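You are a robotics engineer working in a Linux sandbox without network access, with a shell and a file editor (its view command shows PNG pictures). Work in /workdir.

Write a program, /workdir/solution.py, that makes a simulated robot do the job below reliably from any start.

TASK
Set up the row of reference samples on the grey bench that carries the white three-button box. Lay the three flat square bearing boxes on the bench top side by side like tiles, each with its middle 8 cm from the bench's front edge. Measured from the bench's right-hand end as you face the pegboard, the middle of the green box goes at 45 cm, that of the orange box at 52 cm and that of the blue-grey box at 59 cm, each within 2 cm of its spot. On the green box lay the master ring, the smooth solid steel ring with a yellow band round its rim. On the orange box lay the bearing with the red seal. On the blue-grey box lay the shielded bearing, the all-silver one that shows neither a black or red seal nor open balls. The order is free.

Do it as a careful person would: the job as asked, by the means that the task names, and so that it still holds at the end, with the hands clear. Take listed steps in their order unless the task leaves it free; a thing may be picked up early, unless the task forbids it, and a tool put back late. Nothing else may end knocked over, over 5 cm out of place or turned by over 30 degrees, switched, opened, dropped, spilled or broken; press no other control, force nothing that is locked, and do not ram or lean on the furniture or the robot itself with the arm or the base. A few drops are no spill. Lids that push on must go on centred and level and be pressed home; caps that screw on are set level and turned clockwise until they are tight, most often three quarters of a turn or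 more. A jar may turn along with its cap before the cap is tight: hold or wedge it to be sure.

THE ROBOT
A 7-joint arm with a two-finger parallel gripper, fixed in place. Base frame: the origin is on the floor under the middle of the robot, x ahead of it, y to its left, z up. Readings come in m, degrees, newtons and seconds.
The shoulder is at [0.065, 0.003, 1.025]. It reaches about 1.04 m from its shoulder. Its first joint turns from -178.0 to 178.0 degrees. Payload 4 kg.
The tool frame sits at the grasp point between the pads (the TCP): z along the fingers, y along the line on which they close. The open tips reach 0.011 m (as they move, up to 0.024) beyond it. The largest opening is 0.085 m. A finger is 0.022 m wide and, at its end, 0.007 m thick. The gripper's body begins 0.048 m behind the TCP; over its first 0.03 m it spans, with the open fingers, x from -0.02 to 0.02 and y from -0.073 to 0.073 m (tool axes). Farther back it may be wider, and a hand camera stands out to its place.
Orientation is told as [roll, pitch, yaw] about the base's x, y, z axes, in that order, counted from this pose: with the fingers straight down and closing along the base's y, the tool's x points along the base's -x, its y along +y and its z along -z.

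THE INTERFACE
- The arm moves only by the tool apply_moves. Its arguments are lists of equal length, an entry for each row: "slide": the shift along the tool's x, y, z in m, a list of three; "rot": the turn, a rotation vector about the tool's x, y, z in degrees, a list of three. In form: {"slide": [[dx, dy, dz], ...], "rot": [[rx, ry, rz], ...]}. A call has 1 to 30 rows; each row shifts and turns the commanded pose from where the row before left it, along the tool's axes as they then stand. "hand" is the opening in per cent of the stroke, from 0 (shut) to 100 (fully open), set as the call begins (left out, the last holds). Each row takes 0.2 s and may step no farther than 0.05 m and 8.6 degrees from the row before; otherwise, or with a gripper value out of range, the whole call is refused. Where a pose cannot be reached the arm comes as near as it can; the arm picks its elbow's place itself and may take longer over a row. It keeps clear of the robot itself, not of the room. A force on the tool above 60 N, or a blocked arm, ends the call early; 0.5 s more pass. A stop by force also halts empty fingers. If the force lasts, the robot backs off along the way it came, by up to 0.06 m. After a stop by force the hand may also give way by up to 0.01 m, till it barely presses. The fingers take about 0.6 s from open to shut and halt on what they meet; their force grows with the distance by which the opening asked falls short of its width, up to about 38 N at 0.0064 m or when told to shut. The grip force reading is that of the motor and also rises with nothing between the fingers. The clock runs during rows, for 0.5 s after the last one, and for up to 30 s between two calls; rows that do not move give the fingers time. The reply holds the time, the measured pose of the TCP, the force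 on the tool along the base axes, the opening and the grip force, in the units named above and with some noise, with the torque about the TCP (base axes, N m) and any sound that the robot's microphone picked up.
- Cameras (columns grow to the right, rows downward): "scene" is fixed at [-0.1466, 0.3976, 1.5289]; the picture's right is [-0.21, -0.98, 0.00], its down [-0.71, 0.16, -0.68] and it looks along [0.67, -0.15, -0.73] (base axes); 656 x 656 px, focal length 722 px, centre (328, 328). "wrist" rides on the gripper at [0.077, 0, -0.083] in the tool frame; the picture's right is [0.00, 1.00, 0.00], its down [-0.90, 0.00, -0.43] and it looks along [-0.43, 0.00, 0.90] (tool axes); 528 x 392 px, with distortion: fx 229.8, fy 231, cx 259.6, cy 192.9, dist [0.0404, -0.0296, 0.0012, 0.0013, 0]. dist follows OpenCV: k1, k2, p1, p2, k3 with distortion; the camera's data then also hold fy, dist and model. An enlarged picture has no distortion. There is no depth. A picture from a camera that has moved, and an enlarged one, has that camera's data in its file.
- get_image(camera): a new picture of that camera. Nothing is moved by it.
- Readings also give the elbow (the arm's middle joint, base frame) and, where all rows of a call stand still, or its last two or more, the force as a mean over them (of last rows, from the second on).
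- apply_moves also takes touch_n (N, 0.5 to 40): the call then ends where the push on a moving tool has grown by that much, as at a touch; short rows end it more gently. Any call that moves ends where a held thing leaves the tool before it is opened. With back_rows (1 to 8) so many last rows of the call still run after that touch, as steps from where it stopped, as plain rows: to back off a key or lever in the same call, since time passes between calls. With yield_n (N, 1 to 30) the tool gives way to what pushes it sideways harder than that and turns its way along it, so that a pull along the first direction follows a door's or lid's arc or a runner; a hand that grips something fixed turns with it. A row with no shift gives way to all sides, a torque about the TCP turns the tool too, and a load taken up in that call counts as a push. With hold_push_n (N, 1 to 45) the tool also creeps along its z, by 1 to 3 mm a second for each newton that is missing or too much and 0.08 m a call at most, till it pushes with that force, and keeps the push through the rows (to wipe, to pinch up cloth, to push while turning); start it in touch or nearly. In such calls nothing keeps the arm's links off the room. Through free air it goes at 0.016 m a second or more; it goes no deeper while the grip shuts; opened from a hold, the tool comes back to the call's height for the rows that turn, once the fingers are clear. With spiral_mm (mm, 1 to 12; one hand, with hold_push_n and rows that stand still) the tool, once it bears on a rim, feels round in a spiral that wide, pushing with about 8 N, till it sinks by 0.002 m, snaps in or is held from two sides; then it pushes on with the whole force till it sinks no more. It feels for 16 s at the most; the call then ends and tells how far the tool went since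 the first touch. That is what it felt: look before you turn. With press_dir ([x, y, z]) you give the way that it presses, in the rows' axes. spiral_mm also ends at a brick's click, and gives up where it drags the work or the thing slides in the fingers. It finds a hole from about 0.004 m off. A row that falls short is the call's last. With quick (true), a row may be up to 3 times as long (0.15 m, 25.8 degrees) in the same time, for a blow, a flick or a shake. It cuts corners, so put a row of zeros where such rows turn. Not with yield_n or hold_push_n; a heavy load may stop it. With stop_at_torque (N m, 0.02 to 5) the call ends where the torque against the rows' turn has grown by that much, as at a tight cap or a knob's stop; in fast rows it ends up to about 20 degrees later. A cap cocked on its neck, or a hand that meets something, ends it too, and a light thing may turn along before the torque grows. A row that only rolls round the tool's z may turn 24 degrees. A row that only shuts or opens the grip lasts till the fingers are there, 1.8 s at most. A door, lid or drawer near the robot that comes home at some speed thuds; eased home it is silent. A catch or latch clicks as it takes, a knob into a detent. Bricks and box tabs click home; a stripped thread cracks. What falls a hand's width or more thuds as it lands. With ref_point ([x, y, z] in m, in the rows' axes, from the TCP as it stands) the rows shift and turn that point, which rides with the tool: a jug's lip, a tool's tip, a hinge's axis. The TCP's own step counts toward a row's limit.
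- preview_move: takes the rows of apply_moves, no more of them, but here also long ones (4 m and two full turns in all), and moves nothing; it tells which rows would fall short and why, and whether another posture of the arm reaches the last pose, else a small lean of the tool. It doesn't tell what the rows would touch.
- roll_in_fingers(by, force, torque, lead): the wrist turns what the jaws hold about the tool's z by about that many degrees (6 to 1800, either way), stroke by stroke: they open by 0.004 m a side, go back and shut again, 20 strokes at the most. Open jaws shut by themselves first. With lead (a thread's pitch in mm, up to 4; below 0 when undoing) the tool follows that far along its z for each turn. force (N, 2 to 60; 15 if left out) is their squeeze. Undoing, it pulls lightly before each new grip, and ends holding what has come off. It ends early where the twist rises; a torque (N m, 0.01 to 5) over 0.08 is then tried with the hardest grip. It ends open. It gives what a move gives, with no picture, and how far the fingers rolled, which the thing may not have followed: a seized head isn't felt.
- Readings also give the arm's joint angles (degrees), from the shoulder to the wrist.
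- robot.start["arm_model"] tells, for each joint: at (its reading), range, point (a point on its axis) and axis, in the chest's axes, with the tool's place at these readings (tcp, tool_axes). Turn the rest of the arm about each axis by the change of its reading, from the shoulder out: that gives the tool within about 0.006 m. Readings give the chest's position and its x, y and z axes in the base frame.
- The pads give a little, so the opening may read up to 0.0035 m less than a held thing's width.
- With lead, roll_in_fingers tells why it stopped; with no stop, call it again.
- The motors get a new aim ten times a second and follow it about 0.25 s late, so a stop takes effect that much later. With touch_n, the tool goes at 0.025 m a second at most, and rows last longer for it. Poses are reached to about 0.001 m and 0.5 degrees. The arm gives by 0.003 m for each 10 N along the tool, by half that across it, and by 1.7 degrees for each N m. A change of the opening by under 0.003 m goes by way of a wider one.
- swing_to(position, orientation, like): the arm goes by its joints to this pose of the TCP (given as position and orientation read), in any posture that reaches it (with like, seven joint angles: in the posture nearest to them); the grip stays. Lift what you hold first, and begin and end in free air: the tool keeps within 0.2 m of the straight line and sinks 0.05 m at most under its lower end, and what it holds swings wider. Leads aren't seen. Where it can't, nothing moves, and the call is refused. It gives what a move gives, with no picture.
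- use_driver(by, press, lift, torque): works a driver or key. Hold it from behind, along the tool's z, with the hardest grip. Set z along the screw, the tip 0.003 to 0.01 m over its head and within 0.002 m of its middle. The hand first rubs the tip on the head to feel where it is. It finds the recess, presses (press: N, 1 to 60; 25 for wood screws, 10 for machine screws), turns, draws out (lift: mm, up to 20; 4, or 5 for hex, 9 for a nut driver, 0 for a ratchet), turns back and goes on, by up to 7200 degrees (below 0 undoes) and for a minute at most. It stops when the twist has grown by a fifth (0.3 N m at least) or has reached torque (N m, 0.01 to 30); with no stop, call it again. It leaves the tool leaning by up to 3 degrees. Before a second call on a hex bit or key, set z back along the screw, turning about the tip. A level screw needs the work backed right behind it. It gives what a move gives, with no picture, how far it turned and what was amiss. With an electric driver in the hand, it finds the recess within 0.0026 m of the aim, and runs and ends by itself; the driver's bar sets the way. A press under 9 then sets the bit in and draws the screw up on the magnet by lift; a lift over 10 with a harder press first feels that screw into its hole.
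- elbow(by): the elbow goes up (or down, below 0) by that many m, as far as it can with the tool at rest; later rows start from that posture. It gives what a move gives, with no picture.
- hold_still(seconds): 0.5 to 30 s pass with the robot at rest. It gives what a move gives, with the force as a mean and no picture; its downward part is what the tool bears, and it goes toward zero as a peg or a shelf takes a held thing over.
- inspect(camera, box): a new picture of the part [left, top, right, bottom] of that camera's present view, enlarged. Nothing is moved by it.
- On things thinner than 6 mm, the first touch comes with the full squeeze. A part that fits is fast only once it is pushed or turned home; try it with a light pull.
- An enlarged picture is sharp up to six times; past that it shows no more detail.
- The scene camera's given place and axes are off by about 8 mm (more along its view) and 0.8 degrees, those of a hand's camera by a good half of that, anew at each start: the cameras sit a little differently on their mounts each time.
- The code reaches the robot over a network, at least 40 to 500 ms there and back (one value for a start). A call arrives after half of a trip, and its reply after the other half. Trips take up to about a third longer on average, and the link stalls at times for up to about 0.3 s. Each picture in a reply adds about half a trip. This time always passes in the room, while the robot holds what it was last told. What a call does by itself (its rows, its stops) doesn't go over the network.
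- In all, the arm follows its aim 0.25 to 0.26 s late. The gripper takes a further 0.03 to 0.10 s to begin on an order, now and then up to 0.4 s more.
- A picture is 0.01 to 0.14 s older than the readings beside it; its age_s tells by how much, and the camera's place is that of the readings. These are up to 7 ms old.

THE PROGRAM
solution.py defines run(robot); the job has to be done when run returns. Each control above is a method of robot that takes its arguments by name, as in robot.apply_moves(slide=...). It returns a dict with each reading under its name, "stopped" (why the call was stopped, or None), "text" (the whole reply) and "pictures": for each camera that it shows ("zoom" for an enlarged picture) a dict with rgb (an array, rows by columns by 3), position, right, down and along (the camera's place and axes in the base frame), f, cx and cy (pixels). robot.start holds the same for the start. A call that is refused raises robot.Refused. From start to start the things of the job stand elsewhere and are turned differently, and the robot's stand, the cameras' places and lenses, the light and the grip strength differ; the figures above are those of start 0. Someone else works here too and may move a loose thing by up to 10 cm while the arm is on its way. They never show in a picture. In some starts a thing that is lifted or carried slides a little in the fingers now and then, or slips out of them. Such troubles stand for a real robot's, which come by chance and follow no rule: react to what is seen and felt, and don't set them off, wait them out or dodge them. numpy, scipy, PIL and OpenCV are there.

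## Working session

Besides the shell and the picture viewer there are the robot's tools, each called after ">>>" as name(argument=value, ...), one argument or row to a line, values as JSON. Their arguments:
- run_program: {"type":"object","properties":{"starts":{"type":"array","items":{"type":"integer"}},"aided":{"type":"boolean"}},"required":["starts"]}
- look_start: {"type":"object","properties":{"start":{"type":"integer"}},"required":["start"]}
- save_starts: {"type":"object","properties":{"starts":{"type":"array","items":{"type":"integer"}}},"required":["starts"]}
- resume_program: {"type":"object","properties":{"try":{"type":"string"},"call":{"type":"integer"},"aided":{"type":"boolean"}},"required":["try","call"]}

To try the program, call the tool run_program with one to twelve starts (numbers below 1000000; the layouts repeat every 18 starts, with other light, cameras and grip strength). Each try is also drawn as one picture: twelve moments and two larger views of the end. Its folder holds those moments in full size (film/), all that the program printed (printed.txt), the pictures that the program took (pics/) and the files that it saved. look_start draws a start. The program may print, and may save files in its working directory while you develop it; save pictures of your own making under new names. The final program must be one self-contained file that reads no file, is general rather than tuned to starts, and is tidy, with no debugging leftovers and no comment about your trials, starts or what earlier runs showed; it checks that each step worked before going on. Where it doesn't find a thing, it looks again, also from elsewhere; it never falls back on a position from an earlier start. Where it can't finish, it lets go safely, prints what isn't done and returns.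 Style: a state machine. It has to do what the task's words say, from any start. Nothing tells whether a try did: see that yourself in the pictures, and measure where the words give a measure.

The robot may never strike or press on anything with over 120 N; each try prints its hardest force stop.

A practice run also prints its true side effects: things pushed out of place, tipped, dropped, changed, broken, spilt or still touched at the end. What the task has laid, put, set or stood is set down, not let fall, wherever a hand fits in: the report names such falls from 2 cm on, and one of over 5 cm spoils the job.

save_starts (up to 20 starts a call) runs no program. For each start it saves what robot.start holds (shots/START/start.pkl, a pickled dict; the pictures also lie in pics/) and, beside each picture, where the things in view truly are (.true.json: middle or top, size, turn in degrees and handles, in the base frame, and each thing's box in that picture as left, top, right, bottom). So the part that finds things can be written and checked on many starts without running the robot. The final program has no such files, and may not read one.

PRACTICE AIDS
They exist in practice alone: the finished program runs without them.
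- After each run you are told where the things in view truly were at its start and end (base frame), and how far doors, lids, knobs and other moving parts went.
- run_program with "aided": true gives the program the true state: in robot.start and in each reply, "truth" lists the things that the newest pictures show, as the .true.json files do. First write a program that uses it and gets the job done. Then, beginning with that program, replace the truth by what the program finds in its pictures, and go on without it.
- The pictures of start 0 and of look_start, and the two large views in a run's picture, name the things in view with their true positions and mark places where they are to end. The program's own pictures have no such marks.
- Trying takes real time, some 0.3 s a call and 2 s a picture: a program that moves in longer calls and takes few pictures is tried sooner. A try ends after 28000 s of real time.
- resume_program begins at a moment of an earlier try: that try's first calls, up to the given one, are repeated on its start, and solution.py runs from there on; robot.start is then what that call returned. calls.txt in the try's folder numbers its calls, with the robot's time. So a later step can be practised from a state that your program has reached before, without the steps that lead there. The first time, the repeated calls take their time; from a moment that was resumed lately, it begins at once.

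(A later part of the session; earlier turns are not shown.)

```bash
cd /workdir && cat src/g_arm.py src/h_scene.py
```

```text
# ---------------------------------------------------------------------------------------- arm

@dataclass
class Pose:
    """The TCP's place, the heading of the camera's side, and the fingers' lean toward that side."""
    position: np.ndarray
    facing: float
    lean: float = 0.0

    @property
    def axes(self):
        return (Rotation.from_rotvec((self.facing - np.pi) * UP).as_matrix() @ FINGERS_DOWN
                @ Rotation.from_rotvec([0, self.lean, 0]).as_matrix())

    def at(self, position):
        return Pose(np.array(position, float), self.facing, self.lean)

    def at_height(self, z):
        return self.at(at_height(self.position, z))

    def toward(self, other, share):
        return Pose(self.position + share * (other.position - self.position),
                    self.facing + share * (other.facing - self.facing),
                    self.lean + share * (other.lean - self.lean))


class Arm:
    """The robot's controls, in terms of poses."""
    WRIST_TURN = np.radians(155)

    def __init__(self, robot):
        self.robot, self.reading = robot, robot.start
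        self.mount = np.zeros(6)
        model = robot.start["arm_model"]
        shoulder, elbow, wrist = (np.array(model["point"][joint]) for joint in (1, 3, 5))
        self.shoulder = at_height(model["point"][0], shoulder[2]) + robot.start["chest position"]
        self.span = np.linalg.norm(elbow - shoulder) + np.linalg.norm(wrist - elbow) - 0.02
        self.hand_length = np.linalg.norm(model["tcp"] - wrist)

    @property
    def position(self):
        return np.array(self.reading["position"], float)

    @property
    def axes(self):
        return Rotation.from_euler("xyz", self.reading["orientation"], degrees=True).as_matrix() @ FINGERS_DOWN

    @property
    def width(self):
        return self.reading["width"]

    @property
    def pose(self):
        axes = self.axes
        expected = self.bearing(self.position) + np.radians(self.reading["joint angles"][6])
        facing = expected + wrap(np.arctan2(axes[1, 1], axes[0, 1]) + np.pi / 2 - expected)
        return Pose(self.position, facing, float(np.arcsin(axes[:, 2] @ heading(facing))))

    def bearing(self, point):
        return float(np.arctan2(point[1] - self.shoulder[1], point[0] - self.shoulder[0]))

    def facing_at(self, point, facing):
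        """A heading, counted so that the wrist gets there from its middle position."""
        return self.bearing(point) + wrap(facing - self.bearing(point))

    def reaches(self, pose):
        wrist = pose.position - self.hand_length * pose.axes[:, 2]
        return (np.linalg.norm(wrist - self.shoulder) < self.span and apart(wrist, self.shoulder) > 0.22
                and abs(pose.facing - self.bearing(wrist)) < self.WRIST_TURN)

    def within_reach(self, pose):
        """The pose, drawn in toward the shoulder as far as need be."""
        while not self.reaches(pose) and apart(pose.position, self.shoulder) > 0.35:
            pose = pose.at(pose.position - 0.005 * heading(self.bearing(pose.position)))
        return pose

    def move(self, goal, speed=0.2, touch=None, opening=None):
        """Goes straight to a pose; tells why it was stopped, or None."""
        start, axes = self.pose, self.axes
        turn = np.hypot(goal.facing - start.facing, goal.lean - start.lean)
        rows = max(np.linalg.norm(goal.position - start.position) / (0.2 * speed),
                   turn / np.radians(min(7.5, 50 * speed + 2)))
        pace = np.ones(int(rows) + 1)
        if touch is None and rows > 1:
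            pace = np.concatenate([[0.25, 0.6], pace[1:], [0.6, 0.25], [0.0]])
        slides, turns, position = [], [], start.position
        for share in np.cumsum(pace) / pace.sum():
            pose = start.toward(goal, share)
            slides.append((axes.T @ (pose.position - position)).tolist())
            turns.append(Rotation.from_matrix(axes.T @ pose.axes).as_rotvec(degrees=True).tolist())
            position, axes = pose.position, pose.axes
        options = {} if touch is None else {"touch_n": touch}
        if opening is not None:
            options["hand"] = float(np.clip(100 * opening / STROKE, 0, 100))
        for first in range(0, len(slides), 30):
            self.reading = self.robot.apply_moves(slide=slides[first:first + 30],
                                                  rot=turns[first:first + 30], **options)
            if self.reading["stopped"]:
                break
        return self.reading["stopped"]

    def settle(self, goal):
        """Takes out what a move has left over."""
        for _ in range(2):
            if np.linalg.norm(self.position - goal.position) > 0.0013 or abs(self.pose.facing - goal.facing) > 0.009:
                self.move(goal, speed=0.05)

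    def swing(self, goal):
        """Goes to a pose by the joints, and ends with the elbow up."""
        turn = Rotation.from_matrix(goal.axes @ FINGERS_DOWN).as_euler("xyz", degrees=True)
        bearing = self.bearing(goal.position)
        like = [np.degrees(bearing), 20, 0, 80, 0, 80, np.degrees(goal.facing - bearing)]
        self.reading = self.robot.swing_to(position=goal.position.tolist(), orientation=turn.tolist(), like=like)

    def grip(self, opening):
        still = [[0.0, 0.0, 0.0]] * 3
        self.reading = self.robot.apply_moves(slide=still, rot=still,
                                              hand=float(np.clip(100 * opening / STROKE, 0, 100)))

    def look(self):
        picture = self.robot.get_image(camera="wrist")["pictures"]["wrist"]
        return View(picture, self.mount, (self.position, self.axes, self.width))

    def look_closely(self, view, point, half):
        """An enlarged picture of what lies within `half` of a point in the present view."""
        pixels = view.project(point + corners((-half, half), (-half, half), (0,)))
        size = view.rgb.shape[1::-1]
        box = np.concatenate([np.clip(pixels.min(axis=0), 0, np.subtract(size, 40)),
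                              np.clip(pixels.max(axis=0), 40, size)])
        picture = self.robot.inspect(camera="wrist", box=[int(edge) for edge in box])["pictures"]["zoom"]
        return View(picture, self.mount, view.tool)

    def look_at_scene(self):
        return View(self.robot.get_image(camera="scene")["pictures"]["scene"])


# -------------------------------------------------------------------------------------- scene

@dataclass
class Load:
    """A held thing: the middle of its top in the tool's axes, and its turn against the hand."""
    name: str
    offset: np.ndarray
    twist: float

    @classmethod
    def between(cls, pose, thing):
        return cls(thing.name, (thing.top - pose.position) @ pose.axes, thing.angle - pose.facing)

    def at(self, pose):
        return Sighting(self.name, pose.position + pose.axes @ self.offset, pose.facing + self.twist)

    def discs(self, pose):
        """Discs in the tool's axes that cover the hand and the underside of the load."""
        thing = self.at(pose)
        rim = (thing.outline()[::3] - thing.height * UP - pose.position) @ pose.axes
        points = np.vstack([rim, (rim + rim.mean(axis=0)) / 2])
        return np.vstack([hand_discs(thing.width), np.column_stack([points, np.full(len(points), 0.003)])])


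class Scene:
    """What is known of the bench and the things on it, and the planning that follows from it."""

    def __init__(self, arm, bench, centre, views):
        self.arm, self.bench = arm, bench
        self.surroundings = Surroundings(bench, centre, views)
        self.hub = bench.point(bench.from_end(centre) - 0.05, 0.15)
        self.things, self.last_seen = {}, {}

    @property
    def floor(self):
        return self.bench.corner[2]

    # What is seen

    def look(self, wanted=(), thorough=False):
        """Takes a picture and notes what it shows; a wanted thing that it doesn't show is forgotten."""
        view = self.arm.look()
        self.surroundings.note(view)
        centre = view.slide_to(self.arm.position + 0.2 * self.arm.axes[:, 2], self.floor)
        expected = [self.things[name] for name in wanted if name in self.things]
        sightings = find_boxes(view, centre + BOX_HEIGHT * UP, 0.28)
        sightings += [box for thing in expected if thing.name in BOXES
                      if (box := fit_box(view, thing.top, thing.angle, thing.width)).quality > BOX_QUALITY]
        for top in self._rings_to_inspect(view, centre, expected, thorough):
            ring = fit_ring(self.arm.look_closely(view, top, 0.045), top)
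            if ring.quality > RING_QUALITY:
                sightings.append(ring)
        for name in wanted:
            self.things.pop(name, None)
        noted = set()
        for sighting in sorted(sightings, key=lambda sighting: -sighting.quality):
            if sighting.name not in noted and self.note(view, sighting):
                noted.add(sighting.name)

    def _rings_to_inspect(self, view, centre, expected, thorough):
        """The likely rings in a view, without those that lie where a ring is known to lie."""
        candidates = [found for height in (RING_HEIGHT, RING_HEIGHT + BOX_HEIGHT)
                      for found in ring_candidates(view, centre + height * UP, 0.28)]
        sought = [thing for thing in expected if thing.name not in BOXES]
        known = [thing for thing in self.things.values() if thing.name not in BOXES
                 and not any(thing is other for other in sought)]

        def off(top, other):
            return apart(view.slide_to(top, other[2]), other)

        tops = []
        for score, top in sorted(candidates, key=lambda found: -found[0]):
            near = any(off(top, thing.top) < 0.03 for thing in sought)
            if (score > (0.36 if near or thorough else 0.52) and all(off(top, other) > 0.03 for other in tops)
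                    and all(off(top, thing.top) > 0.006 for thing in known)):
                tops.append(top)
        return tops[:8] + [thing.top for thing in sought if all(off(top, thing.top) > 0.03 for top in tops)]

    def note(self, view, thing):
        """Puts a sighting on the level that it most likely rests on and enters it, unless it is absurd."""
        if not -0.015 < thing.base - self.floor < 0.05:
            return False
        if thing.name == "other":
            others = [name for name in self.last_seen if name.startswith("other")]
            same = [name for name in others if apart(self.last_seen[name].top, thing.top) < 0.03]
            thing.name = same[0] if same else f"other {len(others)}"
        levels = [self.floor] + [other.top[2] for other in self.things.values()
                                 if other.name != thing.name and apart(other.top, thing.top) < 0.04]
        levels += [self.floor + BOX_HEIGHT] * (thing.name not in BOXES)
        level = min(levels, key=lambda z: abs(z - thing.base))
        if thing.base < level + 0.007:
            thing.top = view.slide_to(thing.top, level + thing.height)
        known = self.things.get(thing.name)
        if known is None or np.linalg.norm(known.top - thing.top) > 0.005:
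            for other in list(self.things.values()):
                if abs(other.base - thing.base) < 0.008 and other.gap_to(thing) < -0.012:
                    del self.things[other.name]
            self.put(thing)
        return True

    def put(self, thing):
        self.things[thing.name] = self.last_seen[thing.name] = thing
        self.surroundings.clear(thing)

    # Where things belong

    def spot(self, name):
        """A thing as it is to lie in the end; the outer boxes keep a joint's width from the middle one."""
        if name in BOX_UNDER:
            return Sighting(name, self.things[BOX_UNDER[name]].top + RING_HEIGHT * UP)
        offset = FROM_END[name] - FROM_END["orange"]
        least = (BOXES[name][0] + BOXES["orange"][0]) / 2 + JOINT
        from_end = FROM_END["orange"] + np.sign(offset) * max(abs(offset), least)
        return Sighting(name, self.bench.point(from_end, FROM_FRONT, BOXES[name][1]), self.bench.back)

    def in_place(self, name):
        if name not in self.things or name in BOX_UNDER and not self.in_place(BOX_UNDER[name]):
            return False
        thing, spot = self.things[name], self.spot(name)
        askew = name in BOXES and abs(wrap(thing.angle - spot.angle, np.pi / 2)) > np.radians(5)
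        return apart(thing.top, spot.top) < 0.007 and abs(thing.base - spot.base) < 0.005 and not askew

    def in_the_way(self, target, margin=0.002):
        """The names of the things that take up some of a target's room."""
        return [name for name, thing in self.things.items() if name != target.name
                and thing.top[2] > target.base + 0.004 and thing.gap_to(target) < margin]

    def lying_on(self, name):
        below = self.things[name]
        return [other.name for other in self.things.values()
                if other.base > below.base + 0.006 and other.gap_to(below) < -0.004]

    def free_spot(self, name):
        """A thing's spot, shifted a little along the row if a neighbour needs that; None if it is taken."""
        spot = self.spot(name)
        for shift in (0, 0.002, -0.002, 0.004, -0.004):
            target = Sighting(name, spot.top + shift * heading(self.bench.back + np.pi / 2), spot.angle)
            if not self.in_the_way(target, 0.003):
                return target
        return None

    def parking(self, name, near):
        """A roomy place outside the row at which a thing can wait."""
        places = self.bench.point(*np.meshgrid(np.arange(0.2, 0.9, 0.01), np.arange(0.08, 0.26, 0.01))).reshape(-1, 3)
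        room = self.clearance(ignored=[name]).at(places)
        for box in BOXES:
            room = np.minimum(room, self.spot(box).outside(places))
        distance = np.linalg.norm(places[:, :2] - near[:2], axis=1)
        place = places[np.argmax(np.minimum(room, 0.085) - 0.05 * distance)]
        return Sighting(name, place + Sighting(name, place).height * UP, self.bench.back)

    # How the hand gets there

    def clearance(self, ignored=(), above=None):
        """The free room, without the ignored things and those that end below a height."""
        things = list(self.things.values())
        low = [thing.name for thing in things if above is not None and thing.top[2] < above + 0.003]
        return Clearance(self.surroundings, things, list(ignored) + low)

    def best_grasp(self, name, failed):
        """The grasp, and its opening, with the most room and the least lean and turn; or None."""
        thing, arm = self.things[name], self.arm
        clearance = self.clearance([name], above=thing.base)
        facings = (thing.angle if name in BOXES else self.bench.back) + np.radians(
            np.arange(0, 360, 90 if name in BOXES else 15))
        options = []
        for facing, lean, play in itertools.product(facings, np.radians((0, 10, -10, 20, -20, 30)), (0.018, 0.01)):
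            height = tip_reach(thing.width) * np.cos(lean) + 0.011 * abs(np.sin(lean)) + 0.002
            position = at_height(thing.top, thing.base + height)
            position -= (height - thing.height / 2) * np.tan(lean) * heading(facing)
            pose = Pose(position, arm.facing_at(position, facing), lean)
            opening = min(thing.width + play, STROKE)
            above = pose.at_height(position[2] + HOVER)
            if not arm.reaches(above) or clearance.of(above, hand_discs(STROKE)) < 0.003:
                continue
            gap = min(clearance.of(pose, hand_discs(width)) for width in (opening, thing.width))
            off_row = abs(wrap(facing - self.bench.back - np.pi / 2, np.pi))
            tried = sum(abs(wrap(facing - other, np.pi)) < 0.3 for other in failed)
            merit = (min(gap, 0.012) + 0.5 * min(gap, 0.003) + 0.3 * play - 0.012 * abs(lean) - 0.001 * off_row
                     - 0.0007 * abs(pose.facing - arm.pose.facing) - 0.006 * tried)
            options.append((merit, pose, opening))
        return max(options, key=lambda option: option[0])[1:] if options else None

    def release_pose(self, load, target):
        """The pose that lays the load on its target, with the fingers before and behind it."""
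        now, clearance = self.arm.pose, self.clearance(above=target.base)
        options = []
        for side in (1, -1):
            facing = self.bench.back + side * np.pi / 2
            if load.name in BOXES:
                facing += wrap(target.angle - load.twist - facing, np.pi / 2)
            pose = Pose(target.top, self.arm.facing_at(target.top, facing), now.lean)
            pose = pose.at(target.top - pose.axes @ load.offset)
            gap = clearance.of(pose, hand_discs(STROKE))
            options.append((self.arm.reaches(pose), min(gap, 0.004) - 0.0005 * abs(pose.facing - now.facing), pose))
        return max(options, key=lambda option: option[:2])[2]

    def routes(self, start, goal):
        """Ways between two poses: straight, or drawing back toward the open bench to turn there."""
        def drawn_back(pose, share):
            return pose.at(pose.position + share * (at_height(self.hub, pose.position[2]) - pose.position))

        shares = sorted(itertools.product((0, 0.3, 0.6, 1), repeat=2), key=sum)
        return [[start] + [drawn_back(start, a)] * (a > 0) + [drawn_back(goal, b)] * (b > 0) + [goal]
                for a, b in shares]

    def empty_route(self, goal):
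        """The first roomy way to a pose, above all low things."""
        start, clearance, discs = self.arm.pose, self.clearance(), hand_discs(STROKE)
        start = start.at_height(max(start.position[2], self.floor + 0.095))
        room = min(0.025, clearance.of(start, discs) - 0.002, clearance.of(goal, discs) - 0.002)
        return max(self.routes(start, goal), key=lambda route: min(clearance.along(route, discs), room))

    def loaded_route(self, load, goal):
        """The lowest way on which the load clears everything, to above a pose."""
        start, clearance = self.arm.pose, self.clearance()
        discs, below = load.discs(start), start.position[2] - load.at(start).base
        room = min([0.006] + [clearance.of(pose.at_height(self.floor + 0.2), discs) - 0.002 for pose in (start, goal)])
        least = max(load.at(goal).base - self.floor + 0.012, 0.018)
        for lift in least + np.cumsum([0] + [0.004] * 8 + [0.01] * 4):
            for route in self.routes(*(pose.at_height(self.floor + lift + below) for pose in (start, goal))):
                if clearance.along(route, discs) >= room:
                    return route
        return route

    def vantage(self, point, facing, height):
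        """A pose to look from, drawn toward the open bench until it is within reach and roomy."""
        clearance, discs = self.clearance(), hand_discs(STROKE)
        for share in np.linspace(0, 1, 21):
            position = at_height(point + share * (self.hub - point), self.floor + height)
            pose = Pose(position, self.arm.facing_at(position, self.bench.back + facing))
            if self.arm.reaches(pose) and clearance.of(pose, discs) > 0.025:
                break
        return pose

    def follow(self, route, speed, opening=None):
        """Rises to a route and follows it, by touch where it passes close to a machine."""
        clearance, arm = self.clearance(), self.arm
        for pose in route:
            now = arm.pose
            if np.linalg.norm(pose.position - now.position) < 0.001 and abs(pose.facing - now.facing) < 0.01:
                continue
            aloft = [end.at_height(self.floor + 0.2) for end in (now, pose)]
            tight = apart(now.position, pose.position) > 0.002 and clearance.along(aloft, hand_discs(STROKE)) < 0.015
            stopped = arm.move(pose, speed, touch=10 if tight else None, opening=opening if pose is not route[0] else None)
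            if stopped:
                return stopped
        return None
```

```bash
cd /workdir && cat src/i_job.py dbg.py
```

```text
# ------------------------------------------------------------------------------ state machine

class Stuck(Exception):
    """The job cannot go on."""


class Job:
    """Each state is a method that does one step and returns the next state."""
    MOST_TRIES = 10

    def __init__(self, robot):
        self.arm = Arm(robot)
        self.views, self.centre, self.scene = [], None, None
        self.name = self.target = self.grasp = self.load = None
        self.tries, self.failed, self.dropped = Counter(), defaultdict(list), set()
        self.vantages = None

    def run(self):
        state = self.orient
        for _ in range(MOST_STEPS):
            state = state()
            if state is None:
                return
        raise Stuck("too many steps")

    def travel(self, pose, opening=STROKE):
        """Takes the empty hand to a pose; backs off if it meets something."""
        route = self.scene.empty_route(pose)
        if self.scene.follow(route, 0.18, opening):
            now = self.arm.pose
            self.arm.move(now.at(now.position + 0.2 * (at_height(self.scene.hub, route[0].position[2]) - now.position)), 0.05)
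            return False
        return True

    def boxes_in(self, views):
        """The boxes in some views, and the bench's height as their size tells it."""
        boxes = [box for view in views for box in find_boxes(view, self.centre + BOX_HEIGHT * UP, 0.3)]
        if not boxes:
            raise Stuck("no box is to be seen")
        return boxes, float(np.median([box.base for box in boxes]))

    def calibrate(self, step):
        mount, agreeing = calibrate_mount(self.views, Grid(self.centre + 0.01 * UP, 0.3, step))
        if agreeing > 25:
            self.arm.mount[:] = mount

    def map_bench(self, boxes):
        bench = find_front_edge(self.views, Grid(self.centre, 0.5, 0.0015), [box.top for box in boxes])
        if bench is None:
            raise Stuck("the bench's front edge is not to be seen")
        self.scene = Scene(self.arm, bench, self.centre, self.views)

    # Measuring the bench

    def orient(self):
        """Finds roughly where the boxes are; looks again with the hand raised and turned."""
        arm = self.arm
        start = arm.pose
        for turn in (0, 0, 1.2, -1.2):
            for view in (arm.look_at_scene(), arm.look()):
                axis = view.place + view.given_axes[2]
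                boxes = max((find_boxes(view, view.slide_to(axis, z), 0.4) for z in np.arange(0.65, 0.96, 0.075)), key=len)
                if boxes:
                    self.centre = at_height(np.mean([box.top for box in boxes], axis=0),
                                            np.median([box.base for box in boxes]))
                    return self.overview
            arm.swing(Pose(start.position + 0.1 * UP, arm.bearing(start.position) + turn))
        raise Stuck("no box is to be seen")

    def overview(self):
        """Looks from high above for the bench's front edge and for what is tall."""
        arm, height = self.arm, self.centre[2] + 0.34
        bearing = arm.bearing(self.centre)
        if arm.position[2] < height:
            arm.move(arm.pose.at_height(height))
        for side, turn in ((0, 0), (0.08, 1.4), (-0.07, -1.3), (-0.02, -2.2)):
            position = at_height(self.centre, height) + side * heading(bearing + np.pi / 2) - 0.04 * heading(bearing)
            pose = arm.within_reach(Pose(position, bearing + turn))
            if not self.views:
                arm.swing(pose)
            elif arm.move(pose, opening=STROKE):
                raise Stuck("the hand met something above the bench")
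            self.views.append(arm.look())
        self.calibrate(0.0015)
        boxes, floor = self.boxes_in(self.views)
        self.centre = at_height(np.mean([box.top for box in boxes], axis=0), floor)
        self.map_bench(boxes)
        return self.survey

    def survey(self):
        """Looks from closer by, and calibrates the hand's camera on all views."""
        bench = self.scene.bench
        for shift, facing in ((0.03, -np.pi / 2), (-0.05, 0), (-0.1, np.pi / 2)):
            self.travel(self.scene.vantage(bench.point(bench.from_end(self.centre) + shift, 0.24), facing, 0.17))
            self.views.append(self.arm.look())
        self.calibrate(0.001)
        return self.feel

    def feel(self):
        """Touches a bare place of the bench, and brings the camera's heights in line with it."""
        arm, scene = self.arm, self.scene
        boxes, seen = self.boxes_in(self.views[-3:])
        self.travel(scene.vantage(scene.hub, 0, 0.15))
        strip = Grid(at_height(scene.bench.point(scene.bench.from_end(scene.hub), 0.06), seen), 0.14, 0.002, scene.bench.back)
        rgb, visible = arm.look().plan(strip)
        busy = ndimage.maximum_filter(np.abs(slopes(rgb, 1.5)) + ~visible, 31)[:, strip.middle]
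        place = strip.point(strip.middle, np.argmin(busy))
        above = Pose(place + 0.06 * UP, arm.facing_at(place, scene.bench.back))
        arm.move(above.at_height(arm.position[2]), opening=0.0)
        arm.move(above, 0.1)
        if not arm.move(above.at_height(seen - 0.005), 0.01, touch=3):
            raise Stuck("the bench top is not where it was seen")
        floor = arm.position[2] - tip_reach(0.0)
        arm.move(above.at_height(floor + 0.1), 0.1)
        self.centre[2] = floor
        view = self.views[-1]
        arm.mount[:3] += (seen - floor + 0.001) * view.given_axes @ view.tool[1][:, 2]
        self.map_bench(boxes)
        for view in self.views[-3:]:
            for box in find_boxes(view, self.centre + BOX_HEIGHT * UP, 0.3):
                self.scene.note(view, box)
        return self.find_end

    def find_end(self):
        """Follows the front edge to the right until two views agree on where the bench ends."""
        arm, scene, bench = self.arm, self.scene, self.scene.bench
        along, ends = bench.from_end(scene.hub) - 0.25, []
        for _ in range(8):
            pose = arm.within_reach(Pose(bench.point(along, 0.1, 0.17), arm.facing_at(bench.point(along, 0.1), bench.back)))
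            self.travel(pose)
            self.views.append(arm.look())
            end = find_right_end(self.views[-1], bench)
            if end is not None and any(abs(end - other) < 0.006 for other in ends):
                bench.corner = bench.point(end, 0.0)
                return self.plan
            ends += [] if end is None else [end]
            along = along - 0.08 if end is None else end + 0.12 + 0.04 * (len(ends) % 2 == 0)
        raise Stuck("the bench's right-hand end is not to be seen")

    # Choosing what to do

    def plan(self):
        """Picks the next thing and where it goes: to its spot, or out of another thing's way."""
        scene = self.scene
        todo = [name for name in (*BOXES, *BOX_UNDER) if not scene.in_place(name) and name not in self.dropped
                and BOX_UNDER.get(name) not in self.dropped]
        if not todo:
            return self.check_row
        missing = [name for name in todo if name not in scene.things]
        raised = [name for name, thing in scene.things.items() if name in BOX_UNDER
                  and thing.base > scene.floor + 0.012 and not scene.in_place(name)]
        if missing and not (raised and set(missing) <= set(BOXES)):
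            self.name = missing[0]
            return self.search
        self.vantages = None
        for name in todo:
            ready = name in scene.things and not scene.lying_on(name) and (name in BOXES or scene.in_place(BOX_UNDER[name]))
            if ready and (target := scene.free_spot(name)) is not None:
                self.name, self.target = name, target
                return self.approach
        first = todo[0]
        blockers = raised if missing else scene.lying_on(first) + scene.in_the_way(scene.spot(first), 0.003)
        blockers = [name for name in blockers if name not in self.dropped and not scene.lying_on(name)]
        if not blockers:
            self.dropped.add(first)
            return self.plan
        self.name = blockers[0]
        self.target = scene.parking(self.name, scene.things[self.name].top)
        return self.approach

    def search(self):
        """Looks for a thing from one more place: first where it was last, then all over the bench."""
        scene, bench = self.scene, self.scene.bench
        if self.vantages is None:
            last = scene.last_seen.get(self.name)
            near = [] if last is None else [(last.top, facing) for facing in (0, np.pi / 2, -np.pi / 2)]
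            self.vantages = near + [(bench.point(from_end, from_front), facing)
                                    for from_front, facing in ((0.26, 0), (0.2, -np.pi / 2), (0.3, np.pi / 2), (0.1, -2.4))
                                    for from_end in (0.4, 0.66, 0.2, 0.92)]
        if not self.vantages:
            self.dropped.add(self.name)
            return self.plan
        point, facing = self.vantages.pop(0)
        self.travel(scene.vantage(point, facing, 0.17))
        scene.look(thorough=len(self.vantages) < 12)
        return self.plan

    # Moving one thing

    def approach(self):
        """Hovers over the thing and looks at it, until it lies where the grasp expects it."""
        scene, name = self.scene, self.name
        self.tries[name] += 1
        choice = scene.best_grasp(name, self.failed[name])
        if choice is None or self.tries[name] > self.MOST_TRIES:
            self.dropped.add(name)
            return self.plan
        pose, opening = choice
        if not self.travel(pose.at_height(pose.position[2] + HOVER), opening):
            self.failed[name].append(pose.facing)
            return self.plan
        expected = scene.things[name]
        scene.look([name])
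        if name not in scene.things or apart(scene.things[name].top, expected.top) > 0.012 or scene.lying_on(name):
            return self.plan
        self.grasp = scene.best_grasp(name, self.failed[name])
        return self.plan if self.grasp is None else self.pick

    def pick(self):
        """Lowers the open fingers by touch, shuts them, and checks what they hold."""
        arm, scene, thing = self.arm, self.scene, self.scene.things[self.name]
        pose, opening = self.grasp
        above = pose.at_height(pose.position[2] + HOVER)
        if not self.travel(above, opening):
            return self.plan
        if abs(arm.width - opening) > 0.002:
            arm.grip(opening)
        arm.settle(above)
        touched = arm.move(pose, 0.05, touch=4)
        if not touched or arm.position[2] < pose.position[2] + 0.002:
            arm.settle(pose)
            arm.grip(0.0)
            if -0.005 < arm.width - thing.width < 0.003:
                self.load = Load.between(arm.pose, thing)
                self.look_at_load()
                if apart(self.load.at(arm.pose).top, thing.top) < 0.008:
                    del scene.things[self.name]
                    return self.carry
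            self.load = None
            arm.grip(opening)
        arm.move(arm.pose.at_height(above.position[2]), 0.08)
        scene.look([self.name])
        if self.name in scene.things and apart(scene.things[self.name].top, thing.top) < 0.01:
            self.failed[self.name].append(pose.facing)
        return self.plan

    def holding(self):
        return self.arm.width > self.load.at(self.arm.pose).width - 0.008

    def look_at_load(self):
        """Measures anew how the load sits in the fingers."""
        view, pose = self.arm.look(), self.arm.pose
        expected = self.load.at(pose)
        if expected.name in BOXES:
            found = [box for box in find_boxes(view, expected.top, 0.04) if box.name == expected.name]
        else:
            ring = fit_ring(self.arm.look_closely(view, expected.top, 0.05), expected.top, leeway=0.02)
            found = [ring] if ring.quality > 0.6 * RING_QUALITY else []
        found = [thing for thing in found if apart(thing.top, expected.top) < 0.04 and abs(thing.base - expected.base) < 0.014]
        if found:
            best = max(found, key=lambda thing: thing.quality)
            self.load = Load.between(pose, Sighting(expected.name, best.top, best.angle))

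    def carry_to(self, pose):
        """Carries the load low to above a pose; tells whether it got there."""
        for _ in range(2):
            stopped = self.scene.follow(self.scene.loaded_route(self.load, pose), 0.1)
            if not stopped or not self.holding():
                break
        return not stopped and self.holding()

    def carry(self):
        """Brings the load above its target. A sample halts short of its box to see that it is still there."""
        scene, name = self.scene, self.name
        pose = scene.release_pose(self.load, self.target)
        if self.target.base > scene.floor + 0.01:
            if not self.carry_to(pose.at(pose.position + 0.1 * heading(scene.bench.back))):
                return self.recover
            view = self.arm.look()
            for box in find_boxes(view, at_height(self.target.top, self.target.base), 0.14):
                scene.note(view, box)
            target = scene.free_spot(name) if scene.in_place(BOX_UNDER[name]) else None
            self.target = target or scene.parking(name, self.arm.position)
            pose = scene.release_pose(self.load, self.target)
        return self.set_down if self.carry_to(pose) else self.recover

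    def set_down(self):
        """Lines the load up and lowers it until it is borne."""
        arm, scene = self.arm, self.scene
        self.look_at_load()
        pose = scene.release_pose(self.load, self.target)
        above = pose.at_height(arm.position[2])
        arm.move(above, 0.05)
        arm.settle(above)
        if self.holding():
            arm.move(pose.at_height(pose.position[2] - self.target.base + scene.floor - 0.006), 0.01, touch=3)
        if not self.holding():
            return self.recover
        if arm.position[2] > pose.position[2] + 0.008 and self.tries[self.name, "blocked"] < 2:
            self.tries[self.name, "blocked"] += 1
            arm.move(above, 0.05)
            self.target = scene.parking(self.name, arm.position)
            return self.carry
        return self.release

    def release(self):
        """Lets go, rises, and looks at how the thing lies."""
        arm, thing = self.arm, self.load.at(self.arm.pose)
        arm.grip(min(thing.width + 0.016, STROKE))
        self.load = None
        self.scene.put(thing)
        arm.move(arm.pose.at_height(arm.position[2] + HOVER), 0.08)
        self.scene.look([thing.name])
        return self.plan

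    def recover(self):
        """After a stop on the way: sets the load down where it is, or looks for it if it is gone."""
        arm, scene = self.arm, self.scene
        if self.holding():
            self.lower_load()
            return self.release
        scene.last_seen[self.name], self.load = self.load.at(arm.pose), None
        arm.move(arm.pose.at_height(scene.floor + 0.13), 0.08)
        arm.grip(STROKE)
        scene.look(thorough=True)
        return self.plan

    def lower_load(self):
        pose = self.arm.pose
        self.arm.move(pose.at_height(pose.position[2] - self.load.at(pose).base + self.scene.floor - 0.006), 0.01, touch=3)

    # Ending

    def check_row(self):
        """Looks at the whole row once more from where the hand is to stay."""
        scene = self.scene
        laid = [name for name in (*BOXES, *BOX_UNDER) if scene.in_place(name)]
        self.travel(scene.vantage(scene.bench.point(FROM_END["orange"], FROM_FRONT), 0, 0.17))
        scene.look([name for name in laid if not scene.lying_on(name)])
        return None if all(scene.in_place(name) for name in laid) else self.plan

    def let_go(self):
        """Sets down what the hand holds and takes the hand clear."""
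        if self.load is not None:
            self.lower_load()
            self.arm.grip(STROKE)
        if self.scene is not None:
            self.arm.move(self.arm.pose.at_height(max(self.arm.position[2], self.scene.floor + 0.12)), 0.08)

    def undone(self):
        return [f"the {name} box" if name in BOXES else f"the {name} sample" for name in (*BOXES, *BOX_UNDER)
                if self.scene is None or not self.scene.in_place(name)]


def run(robot):
    job = Job(robot)
    try:
        job.run()
    except (Stuck, robot.Refused) as trouble:
        print(f"Stopped: {trouble}")
        job.let_go()
    undone = job.undone()
    print("Not in place: " + ", ".join(undone) if undone else "The row of samples is set up.")


# ---- practice-only logging
import pickle, traceback, time as _time
_L=open('log.txt','w');_D=[];_T={}
def _log(*a): print(*a,file=_L,flush=True)
def _r(x,k=1000): return np.round(np.array(x,float)*k,1).tolist()
class _Proxy:
    def __init__(s,r): s._r=r; s.start=r.start; s.Refused=r.Refused; s.n=0
    def __getattr__(s,n):
        f=getattr(s._r,n)
        def g(**k):
            r=f(**k); s.n+=1
            t=r.get('truth')
            if t is not None:
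                _T['t']=t['things'] if isinstance(t,dict) else t
            if 'position' in r:
                _log('   #%d %s t=%.1f rows=%d touch=%s hand=%s pos=%s F=%s w=%.1f j7=%.0f'%(s.n,n,r['time_s'],len(k.get('slide',())),k.get('touch_n'),k.get('hand') and round(k['hand']),_r(r['position']),r['ft_force'],r['width']*1000,r['joint angles'][6]),('STOP '+str(r['stopped'])[:110]) if r['stopped'] else '',*[l for l in r['text'].splitlines() if 'sound' in l.lower() or 'short' in l.lower() or 'thud' in l.lower()])
            return r
        return g
_TN={'width master ring':'master','red sealed bearing':'red','shielded bearing':'shielded'}
def _err(th):
    if 't' not in _T: return ''
    c=[x for x in _T['t'] if (x['name']=='bearing box' and th.name in BOXES) or _TN.get(x['name'])==th.name]
    if not c: return ''
    x=min(c,key=lambda x:apart(x['centre'],th.top))
    return 'err=%s'%_r(th.top-th.height/2*UP-x['centre'])+(' yaw=%.1f'%np.degrees(wrap(th.angle-np.radians(x['yaw']),np.pi/2)) if th.name in BOXES else '')+(' tilt=%s'%x['tilt'] if 'tilt' in x else '')
def _wrap(cls,n,after):
    f=getattr(cls,n)
    def g(s,*a,**k):
        r=f(s,*a,**k); after(s,r,*a,**k); return r
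    g.__name__=n
    setattr(cls,n,g)
def _sd(b,th): return '%s s=%.1f d=%.1f h=%.1f a=%.1f q=%.2f'%(th.name,1000*b.from_end(th.top),1000*b.from_front(th.top),1000*(th.top[2]-b.corner[2]),np.degrees(wrap(th.angle-b.back,np.pi/2)) if th.name in BOXES else 0,th.quality)
_wrap(Scene,'put',lambda s,r,th:_log('  put',_sd(s.bench,th),_err(th)))
_wrap(Scene,'best_grasp',lambda s,r,n,f:_log('  grasp',n,r and ('facing=%.0f lean=%.0f open=%.0f gap=%.1f'%(np.degrees(r[0].facing-s.bench.back),np.degrees(r[0].lean),1000*r[1],1000*s.clearance([n],above=s.things[n].base).of(r[0],hand_discs(r[1]))))))
_wrap(Scene,'loaded_route',lambda s,r,l,g:_log('  route n=%d lift=%.0f'%(len(r),1000*(l.at(r[0]).base-s.floor))))
_wrap(Job,'calibrate',lambda s,r,st:_log('  mount',_r(s.arm.mount[:3]),_r(s.arm.mount[3:],57.3)))
_wrap(Job,'map_bench',lambda s,r,b:_log('  bench',_r(s.scene.bench.corner),np.degrees(s.scene.bench.back),_r(s.arm.mount[:3])))
_wrap(Job,'find_end',lambda s,r:_log('  corner',_r(s.scene.bench.corner)))
_wrap(Job,'look_at_load',lambda s,r:_log('  load',_r(s.load.offset),'twist %.1f'%np.degrees(wrap(s.load.twist,np.pi/2)),_err(s.load.at(s.arm.pose))))
_fr=fit_ring
def fit_ring(v,t,**k):
    r=_fr(v,t,**k)
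    if _D and _D[-1][1]==len(_V)-1: return r
    _log('  ring',r.name,_r(r.top),'q=%.3f'%r.quality,' '.join('%.2f'%x for x in getattr(r,'features',())),_err(r));_D.append(('ring',len(_V)-1,t,r.name,r.quality));return r
_V=[]
for _n in('look','look_closely'):
    _wrap(Arm,_n,lambda s,r,*a:(_V.append({**r.__dict__,'rgb':r.rgb.astype(np.uint8)}),_log('  view',len(_V)-1)))
_EV=[]
for _n in 'orient overview survey feel find_end plan search approach pick carry set_down release recover check_row'.split():
    def _mk(n,f):
        def g(s):
            _log('STATE',n,s.name if n in('search','approach','pick','carry','set_down','release','recover') else '',_sd(s.scene.bench,s.target) if n in('approach','carry') else '')
            if n not in('plan',): _EV.append(n[:3]+(':'+s.name[:2] if n in('approach','search','recover') else ''))
            _T['job']=s
            return f(s)
        return g
    setattr(Job,_n,_mk(_n,getattr(Job,_n)))
_run=run
def run(robot):
    try: _run(_Proxy(robot))
    except Exception:
        _log(traceback.format_exc());print(traceback.format_exc()[-600:])
    j=_T['job']
    print(' '.join(e for e in _EV if e[:3] in('app','sea','rec','che')))
    pickle.dump({'views':_V,'fits':_D,'mount':j.arm.mount,'bench':j.scene and (j.scene.bench.corner,j.scene.bench.back),'tall':j.scene and j.scene.surroundings.tall,'dark':j.scene and j.scene.surroundings.dark,'centre':j.centre},open('data.pkl','wb'))
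```

View /workdir/start0/pics/000_scene.png

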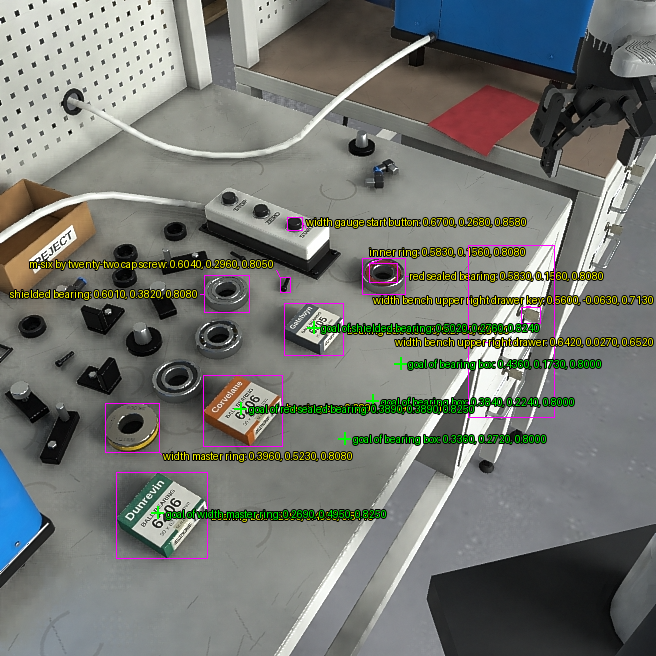

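```bash
cd /workdir && ls && cat ed.py dev.py lg.sh && ls runs 2>/dev/null | tail -20; ls tries 2>/dev/null | tail -20
```

```text
collect.py
core.py
dbg.py
dev.py
ed.py
lg.sh
mk.sh
mkset.py
pics
runs
shots
slides.py
solution.py
src
start0
t1.py
t10.py
t11.py
t12.py
t13.py
t14.py
t15.py
t16.py
t2.py
t3.py
t4.py
t5.py
t6.py
t7.py
t8.py
t9.py
util.py
view
def sub(f,*pairs):
    f='/workdir/'+f
    s=open(f).read()
    for a,b in pairs:
        assert s.count(a)==1,(f,a,s.count(a))
        s=s.replace(a,b)
    open(f,'w').write(s)
def between(f,a,b,new):
    f='/workdir/'+f
    s=open(f).read();assert s.count(a)==1,(a,s.count(a));i=s.index(a);j=s.index(b,i+1) if b else len(s)
    open(f,'w').write(s[:i]+new+s[j:])
import sys,glob,os
sys.path.insert(0,'/workdir')
from util import *
src=''.join(open(f).read() for f in sorted(glob.glob('/workdir/src/[a-y]_*.py')))
open('/workdir/core.py','w').write(src)
from core import *
import core
def show(name,ims,n=3):
    cv2.imwrite(f'/workdir/view/{name}.png',grid([np.clip(i,0,255).astype(np.uint8)[:,:,::-1] if i.ndim==3 else cv2.cvtColor(np.clip(i,0,255).astype(np.uint8),cv2.COLOR_GRAY2BGR) for i in ims],n))
def tool_of(p,off=(0.077,0,-0.083),w=.085):
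    A=np.array([p['right'],p['down'],p['along']]);C=np.array([[0,1,0],[-.9026,0,-.4305],[-.4305,0,.9026]])
    R=A.T@C
    return p['position']-R@np.array(off),R,w
import time
def data(s,run='004'):
    d=pickle.load(open(f'/workdir/runs/{run}_start{s}/data.pkl','rb'))
    m=np.zeros(6);out=[]
    for tag,dd in d['views']:
        v=View.__new__(View);v.__dict__.update(dd);v.rgb=v.rgb.astype(np.float32);v.mount=m;out.append((tag,v))
    d['views']=out;d['mount']=m;d['B']=Bench(*d['bench'])
    f=f'/workdir/view/mount_{run}_{s}.npy'
    if os.path.exists(f): m[:]=np.load(f)
    return d
STARTS=(0,2,4,7,10,13,15,17)
def rdata(run):
    d=pickle.load(open(f'/workdir/runs/{run}/data.pkl','rb'));out=[]
    for dd in d['views']:
        v=View.__new__(View);v.__dict__.update(dd);v.rgb=v.rgb.astype(np.float32);v.mount=d['mount'];out.append(v)
    d['views']=out;return d
#!/bin/bash
# lg.sh run from-pattern nlines
grep -v -E "view [0-9]|STATE plan|rows=[0-9]+ touch=None hand=None.*j7=-?[0-9]+ $" /workdir/runs/$1/log.txt | grep -A$3 -m1 -E "$2" | head -$3 | sed -E 's/apply_moves //; s/touch=None //; s/hand=None //; s/ tilt=0//; s/ q=1.00//' | cut -c1-${4:-170}
002_start0
003_start12
004_start0
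004_start10
004_start13
004_start15
004_start17
004_start2
004_start4
004_start7
005_start0
005_start12
006_start1
006_start10
006_start17
006_start2
006_start3
006_start4
006_start5
006_start6
```

```bash
cd /workdir && grep -l "STATE recover" runs/00[56]*/log.txt; for r in $(grep -l "STATE recover" runs/00[56]*/log.txt); do echo == $r; grep -B9 -A8 "STATE recover" $r | grep -v "view [0-9]" | cut -c1-230; done; ls runs/006_start1 runs/006_start1/film; cat runs/006_start1/calls.txt | head -20
```

```text
runs/006_start1/log.txt
runs/006_start4/log.txt
== runs/006_start1/log.txt
   #44 apply_moves t=89.5 rows=1 touch=None hand=100 pos=[257.1, 577.3, 896.4] F=[0.0, -0.6, -0.8] w=85.1 j7=73 
   #45 apply_moves t=93.0 rows=8 touch=4 hand=None pos=[256.0, 576.9, 821.5] F=[0.2, 0.3, 0.3] w=85.1 j7=74 
   #46 apply_moves t=94.6 rows=3 touch=None hand=0.0 pos=[256.1, 576.7, 821.9] F=[-0.6, -0.4, 2.4] w=68.0 j7=74 
  load [3.4, -0.3, 2.3] twist -0.2 err=[-0.9, 0.3, -1.0] yaw=0.0 tilt=0
STATE carry green green s=447.0 d=80.0 h=22.0 a=0.0 q=1.00
  route n=2 lift=30
   #48 apply_moves t=96.8 rows=6 touch=None hand=None pos=[256.0, 577.7, 852.7] F=[0.4, -1.5, -1.6] w=68.0 j7=73 
   #49 apply_moves t=101.4 rows=22 touch=10 hand=None pos=[303.4, 496.5, 852.9] F=[-0.2, 1.1, -1.2] w=0.0 j7=82 STOP stopped in row 6: the held thing left the tool; the commanded pose is now the measured one
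STATE recover green 
   #50 apply_moves t=104.0 rows=9 touch=None hand=None pos=[303.4, 496.8, 930.8] F=[0.1, -0.6, 1.3] w=0.0 j7=80 
   #51 apply_moves t=105.7 rows=3 touch=None hand=100 pos=[303.5, 496.8, 930.5] F=[-0.1, -0.2, 0.1] w=85.2 j7=80 
  put green s=792.5 d=169.3 h=22.0 a=0.1 q=0.89 err=[-0.5, 0.5, -0.0] yaw=0.0 tilt=0
STATE plan  
STATE approach green green s=447.0 d=80.0 h=22.0 a=0.0 q=1.00
  grasp green facing=90 lean=0 open=85 gap=34.9
   #53 apply_moves t=108.9 rows=7 touch=None hand=100 pos=[289.2, 517.0, 893.2] F=[-0.2, 0.1, -0.1] w=85.2 j7=62 
--
   #73 apply_moves t=141.0 rows=1 touch=None hand=100 pos=[372.5, 474.7, 894.1] F=[-0.5, -0.8, 0.0] w=84.3 j7=70 
   #74 apply_moves t=144.6 rows=8 touch=4 hand=None pos=[373.1, 473.1, 818.8] F=[-0.8, 0.2, -0.3] w=84.3 j7=69 
   #75 apply_moves t=146.0 rows=3 touch=None hand=0.0 pos=[373.3, 473.4, 819.3] F=[0.8, -0.2, 0.0] w=68.1 j7=69 
  load [-0.3, -0.5, -2.0] twist -0.1 err=[-0.8, -0.2, -0.7] yaw=0.0 tilt=0
STATE carry orange orange s=520.0 d=80.0 h=22.0 a=0.0 q=1.00
  route n=2 lift=30
   #77 apply_moves t=148.2 rows=6 touch=None hand=None pos=[373.6, 473.1, 849.8] F=[-0.9, -0.7, -1.8] w=68.1 j7=70 
   #78 apply_moves t=152.3 rows=15 touch=None hand=None pos=[418.6, 262.3, 850.3] F=[-0.2, -0.4, 1.0] w=0.0 j7=87 STOP stopped in row 15: the held thing left the tool; the commanded pose is now the measured one
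STATE recover orange 
   #79 apply_moves t=154.7 rows=9 touch=None hand=None pos=[418.6, 262.1, 930.3] F=[1.1, 0.6, -0.6] w=0.0 j7=90 
   #80 apply_moves t=156.4 rows=3 touch=None hand=100 pos=[418.6, 262.1, 930.1] F=[-0.7, -0.2, 0.8] w=85.3 j7=90 
  ring red [591.2, 212.4, 814.5] q=0.166 0.22 0.94 0.12 0.01 0.17 0.14 err=[0.2, 0.4, -1.5] tilt=0
  put orange s=536.3 d=91.2 h=22.0 a=-0.4 q=0.88 err=[-0.9, -0.1, -0.0] yaw=-0.5 tilt=0
STATE plan  
STATE approach orange orange s=520.0 d=80.0 h=22.0 a=0.0 q=1.00
== runs/006_start4/log.txt
   #73 apply_moves t=145.0 rows=1 touch=None hand=89 pos=[517.1, 331.1, 896.9] F=[0.3, 0.0, 0.7] w=76.7 j7=92 
   #74 apply_moves t=148.6 rows=8 touch=4 hand=None pos=[517.9, 330.5, 822.1] F=[0.8, 0.1, 0.6] w=76.7 j7=92 
   #75 apply_moves t=150.0 rows=3 touch=None hand=0.0 pos=[517.1, 330.5, 822.0] F=[0.7, 0.4, -0.4] w=58.0 j7=92 
  load [0.5, 0.6, 1.0] twist 0.0 err=[1.2, 0.2, 0.5] yaw=-0.2 tilt=0
STATE carry blue-grey blue-grey s=590.0 d=80.0 h=21.0 a=0.0 q=1.00
  route n=2 lift=30
   #77 apply_moves t=152.3 rows=6 touch=None hand=None pos=[517.2, 331.7, 853.1] F=[0.2, -0.4, -0.8] w=58.0 j7=92 
   #78 apply_moves t=154.7 rows=11 touch=None hand=None pos=[418.3, 279.1, 850.9] F=[-0.6, 0.0, 0.2] w=0.0 j7=88 STOP stopped in row 10: the held thing left the tool; the commanded pose is now the measured one
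STATE recover blue-grey 
   #79 apply_moves t=157.1 rows=9 touch=None hand=None pos=[418.2, 278.7, 929.8] F=[-0.6, -0.5, 0.4] w=0.0 j7=90 
   #80 apply_moves t=158.8 rows=3 touch=None hand=100 pos=[418.2, 278.7, 929.8] F=[0.3, 0.7, 0.4] w=85.0 j7=90 
  ring master [581.2, 423.8, 837.3] q=0.018 0.01 -0.02 -0.09 0.02 0.02 0.03 err=[170.2, -155.2, 21.3] tilt=0
  ring master [307.5, 32.9, 834.9] q=0.006 0.00 0.00 -0.01 0.01 0.01 0.00 err=[-103.5, -546.1, 18.9] tilt=0
  put blue-grey s=566.4 d=149.8 h=21.0 a=-0.4 q=0.85 err=[0.0, -0.9, 0.5] yaw=0.5 tilt=0
runs/006_start1:
calls.txt
data.pkl
film
film.png
log.txt
pics
printed.txt
solution.py

runs/006_start1/film:
00_0s.png
01_12s.png
02_39s.png
03_64s.png
04_84s.png
05_102s.png
06_125s.png
07_152s.png
08_183s.png
09_221s.png
10_265s.png
11_295s.png
1 0.1 s get_image
2 0.1 s get_image
3 6.2 s apply_moves
4 12.0 s swing_to
5 12.0 s get_image
6 15.6 s apply_moves
7 15.7 s get_image
8 21.3 s apply_moves
9 21.3 s get_image
10 24.1 s apply_moves
11 24.2 s get_image
12 30.5 s apply_moves
13 30.6 s get_image
14 34.6 s apply_moves
15 34.7 s get_image
16 38.6 s apply_moves
17 38.6 s get_image
18 45.6 s apply_moves
19 45.7 s get_image
20 47.7 s apply_moves
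```

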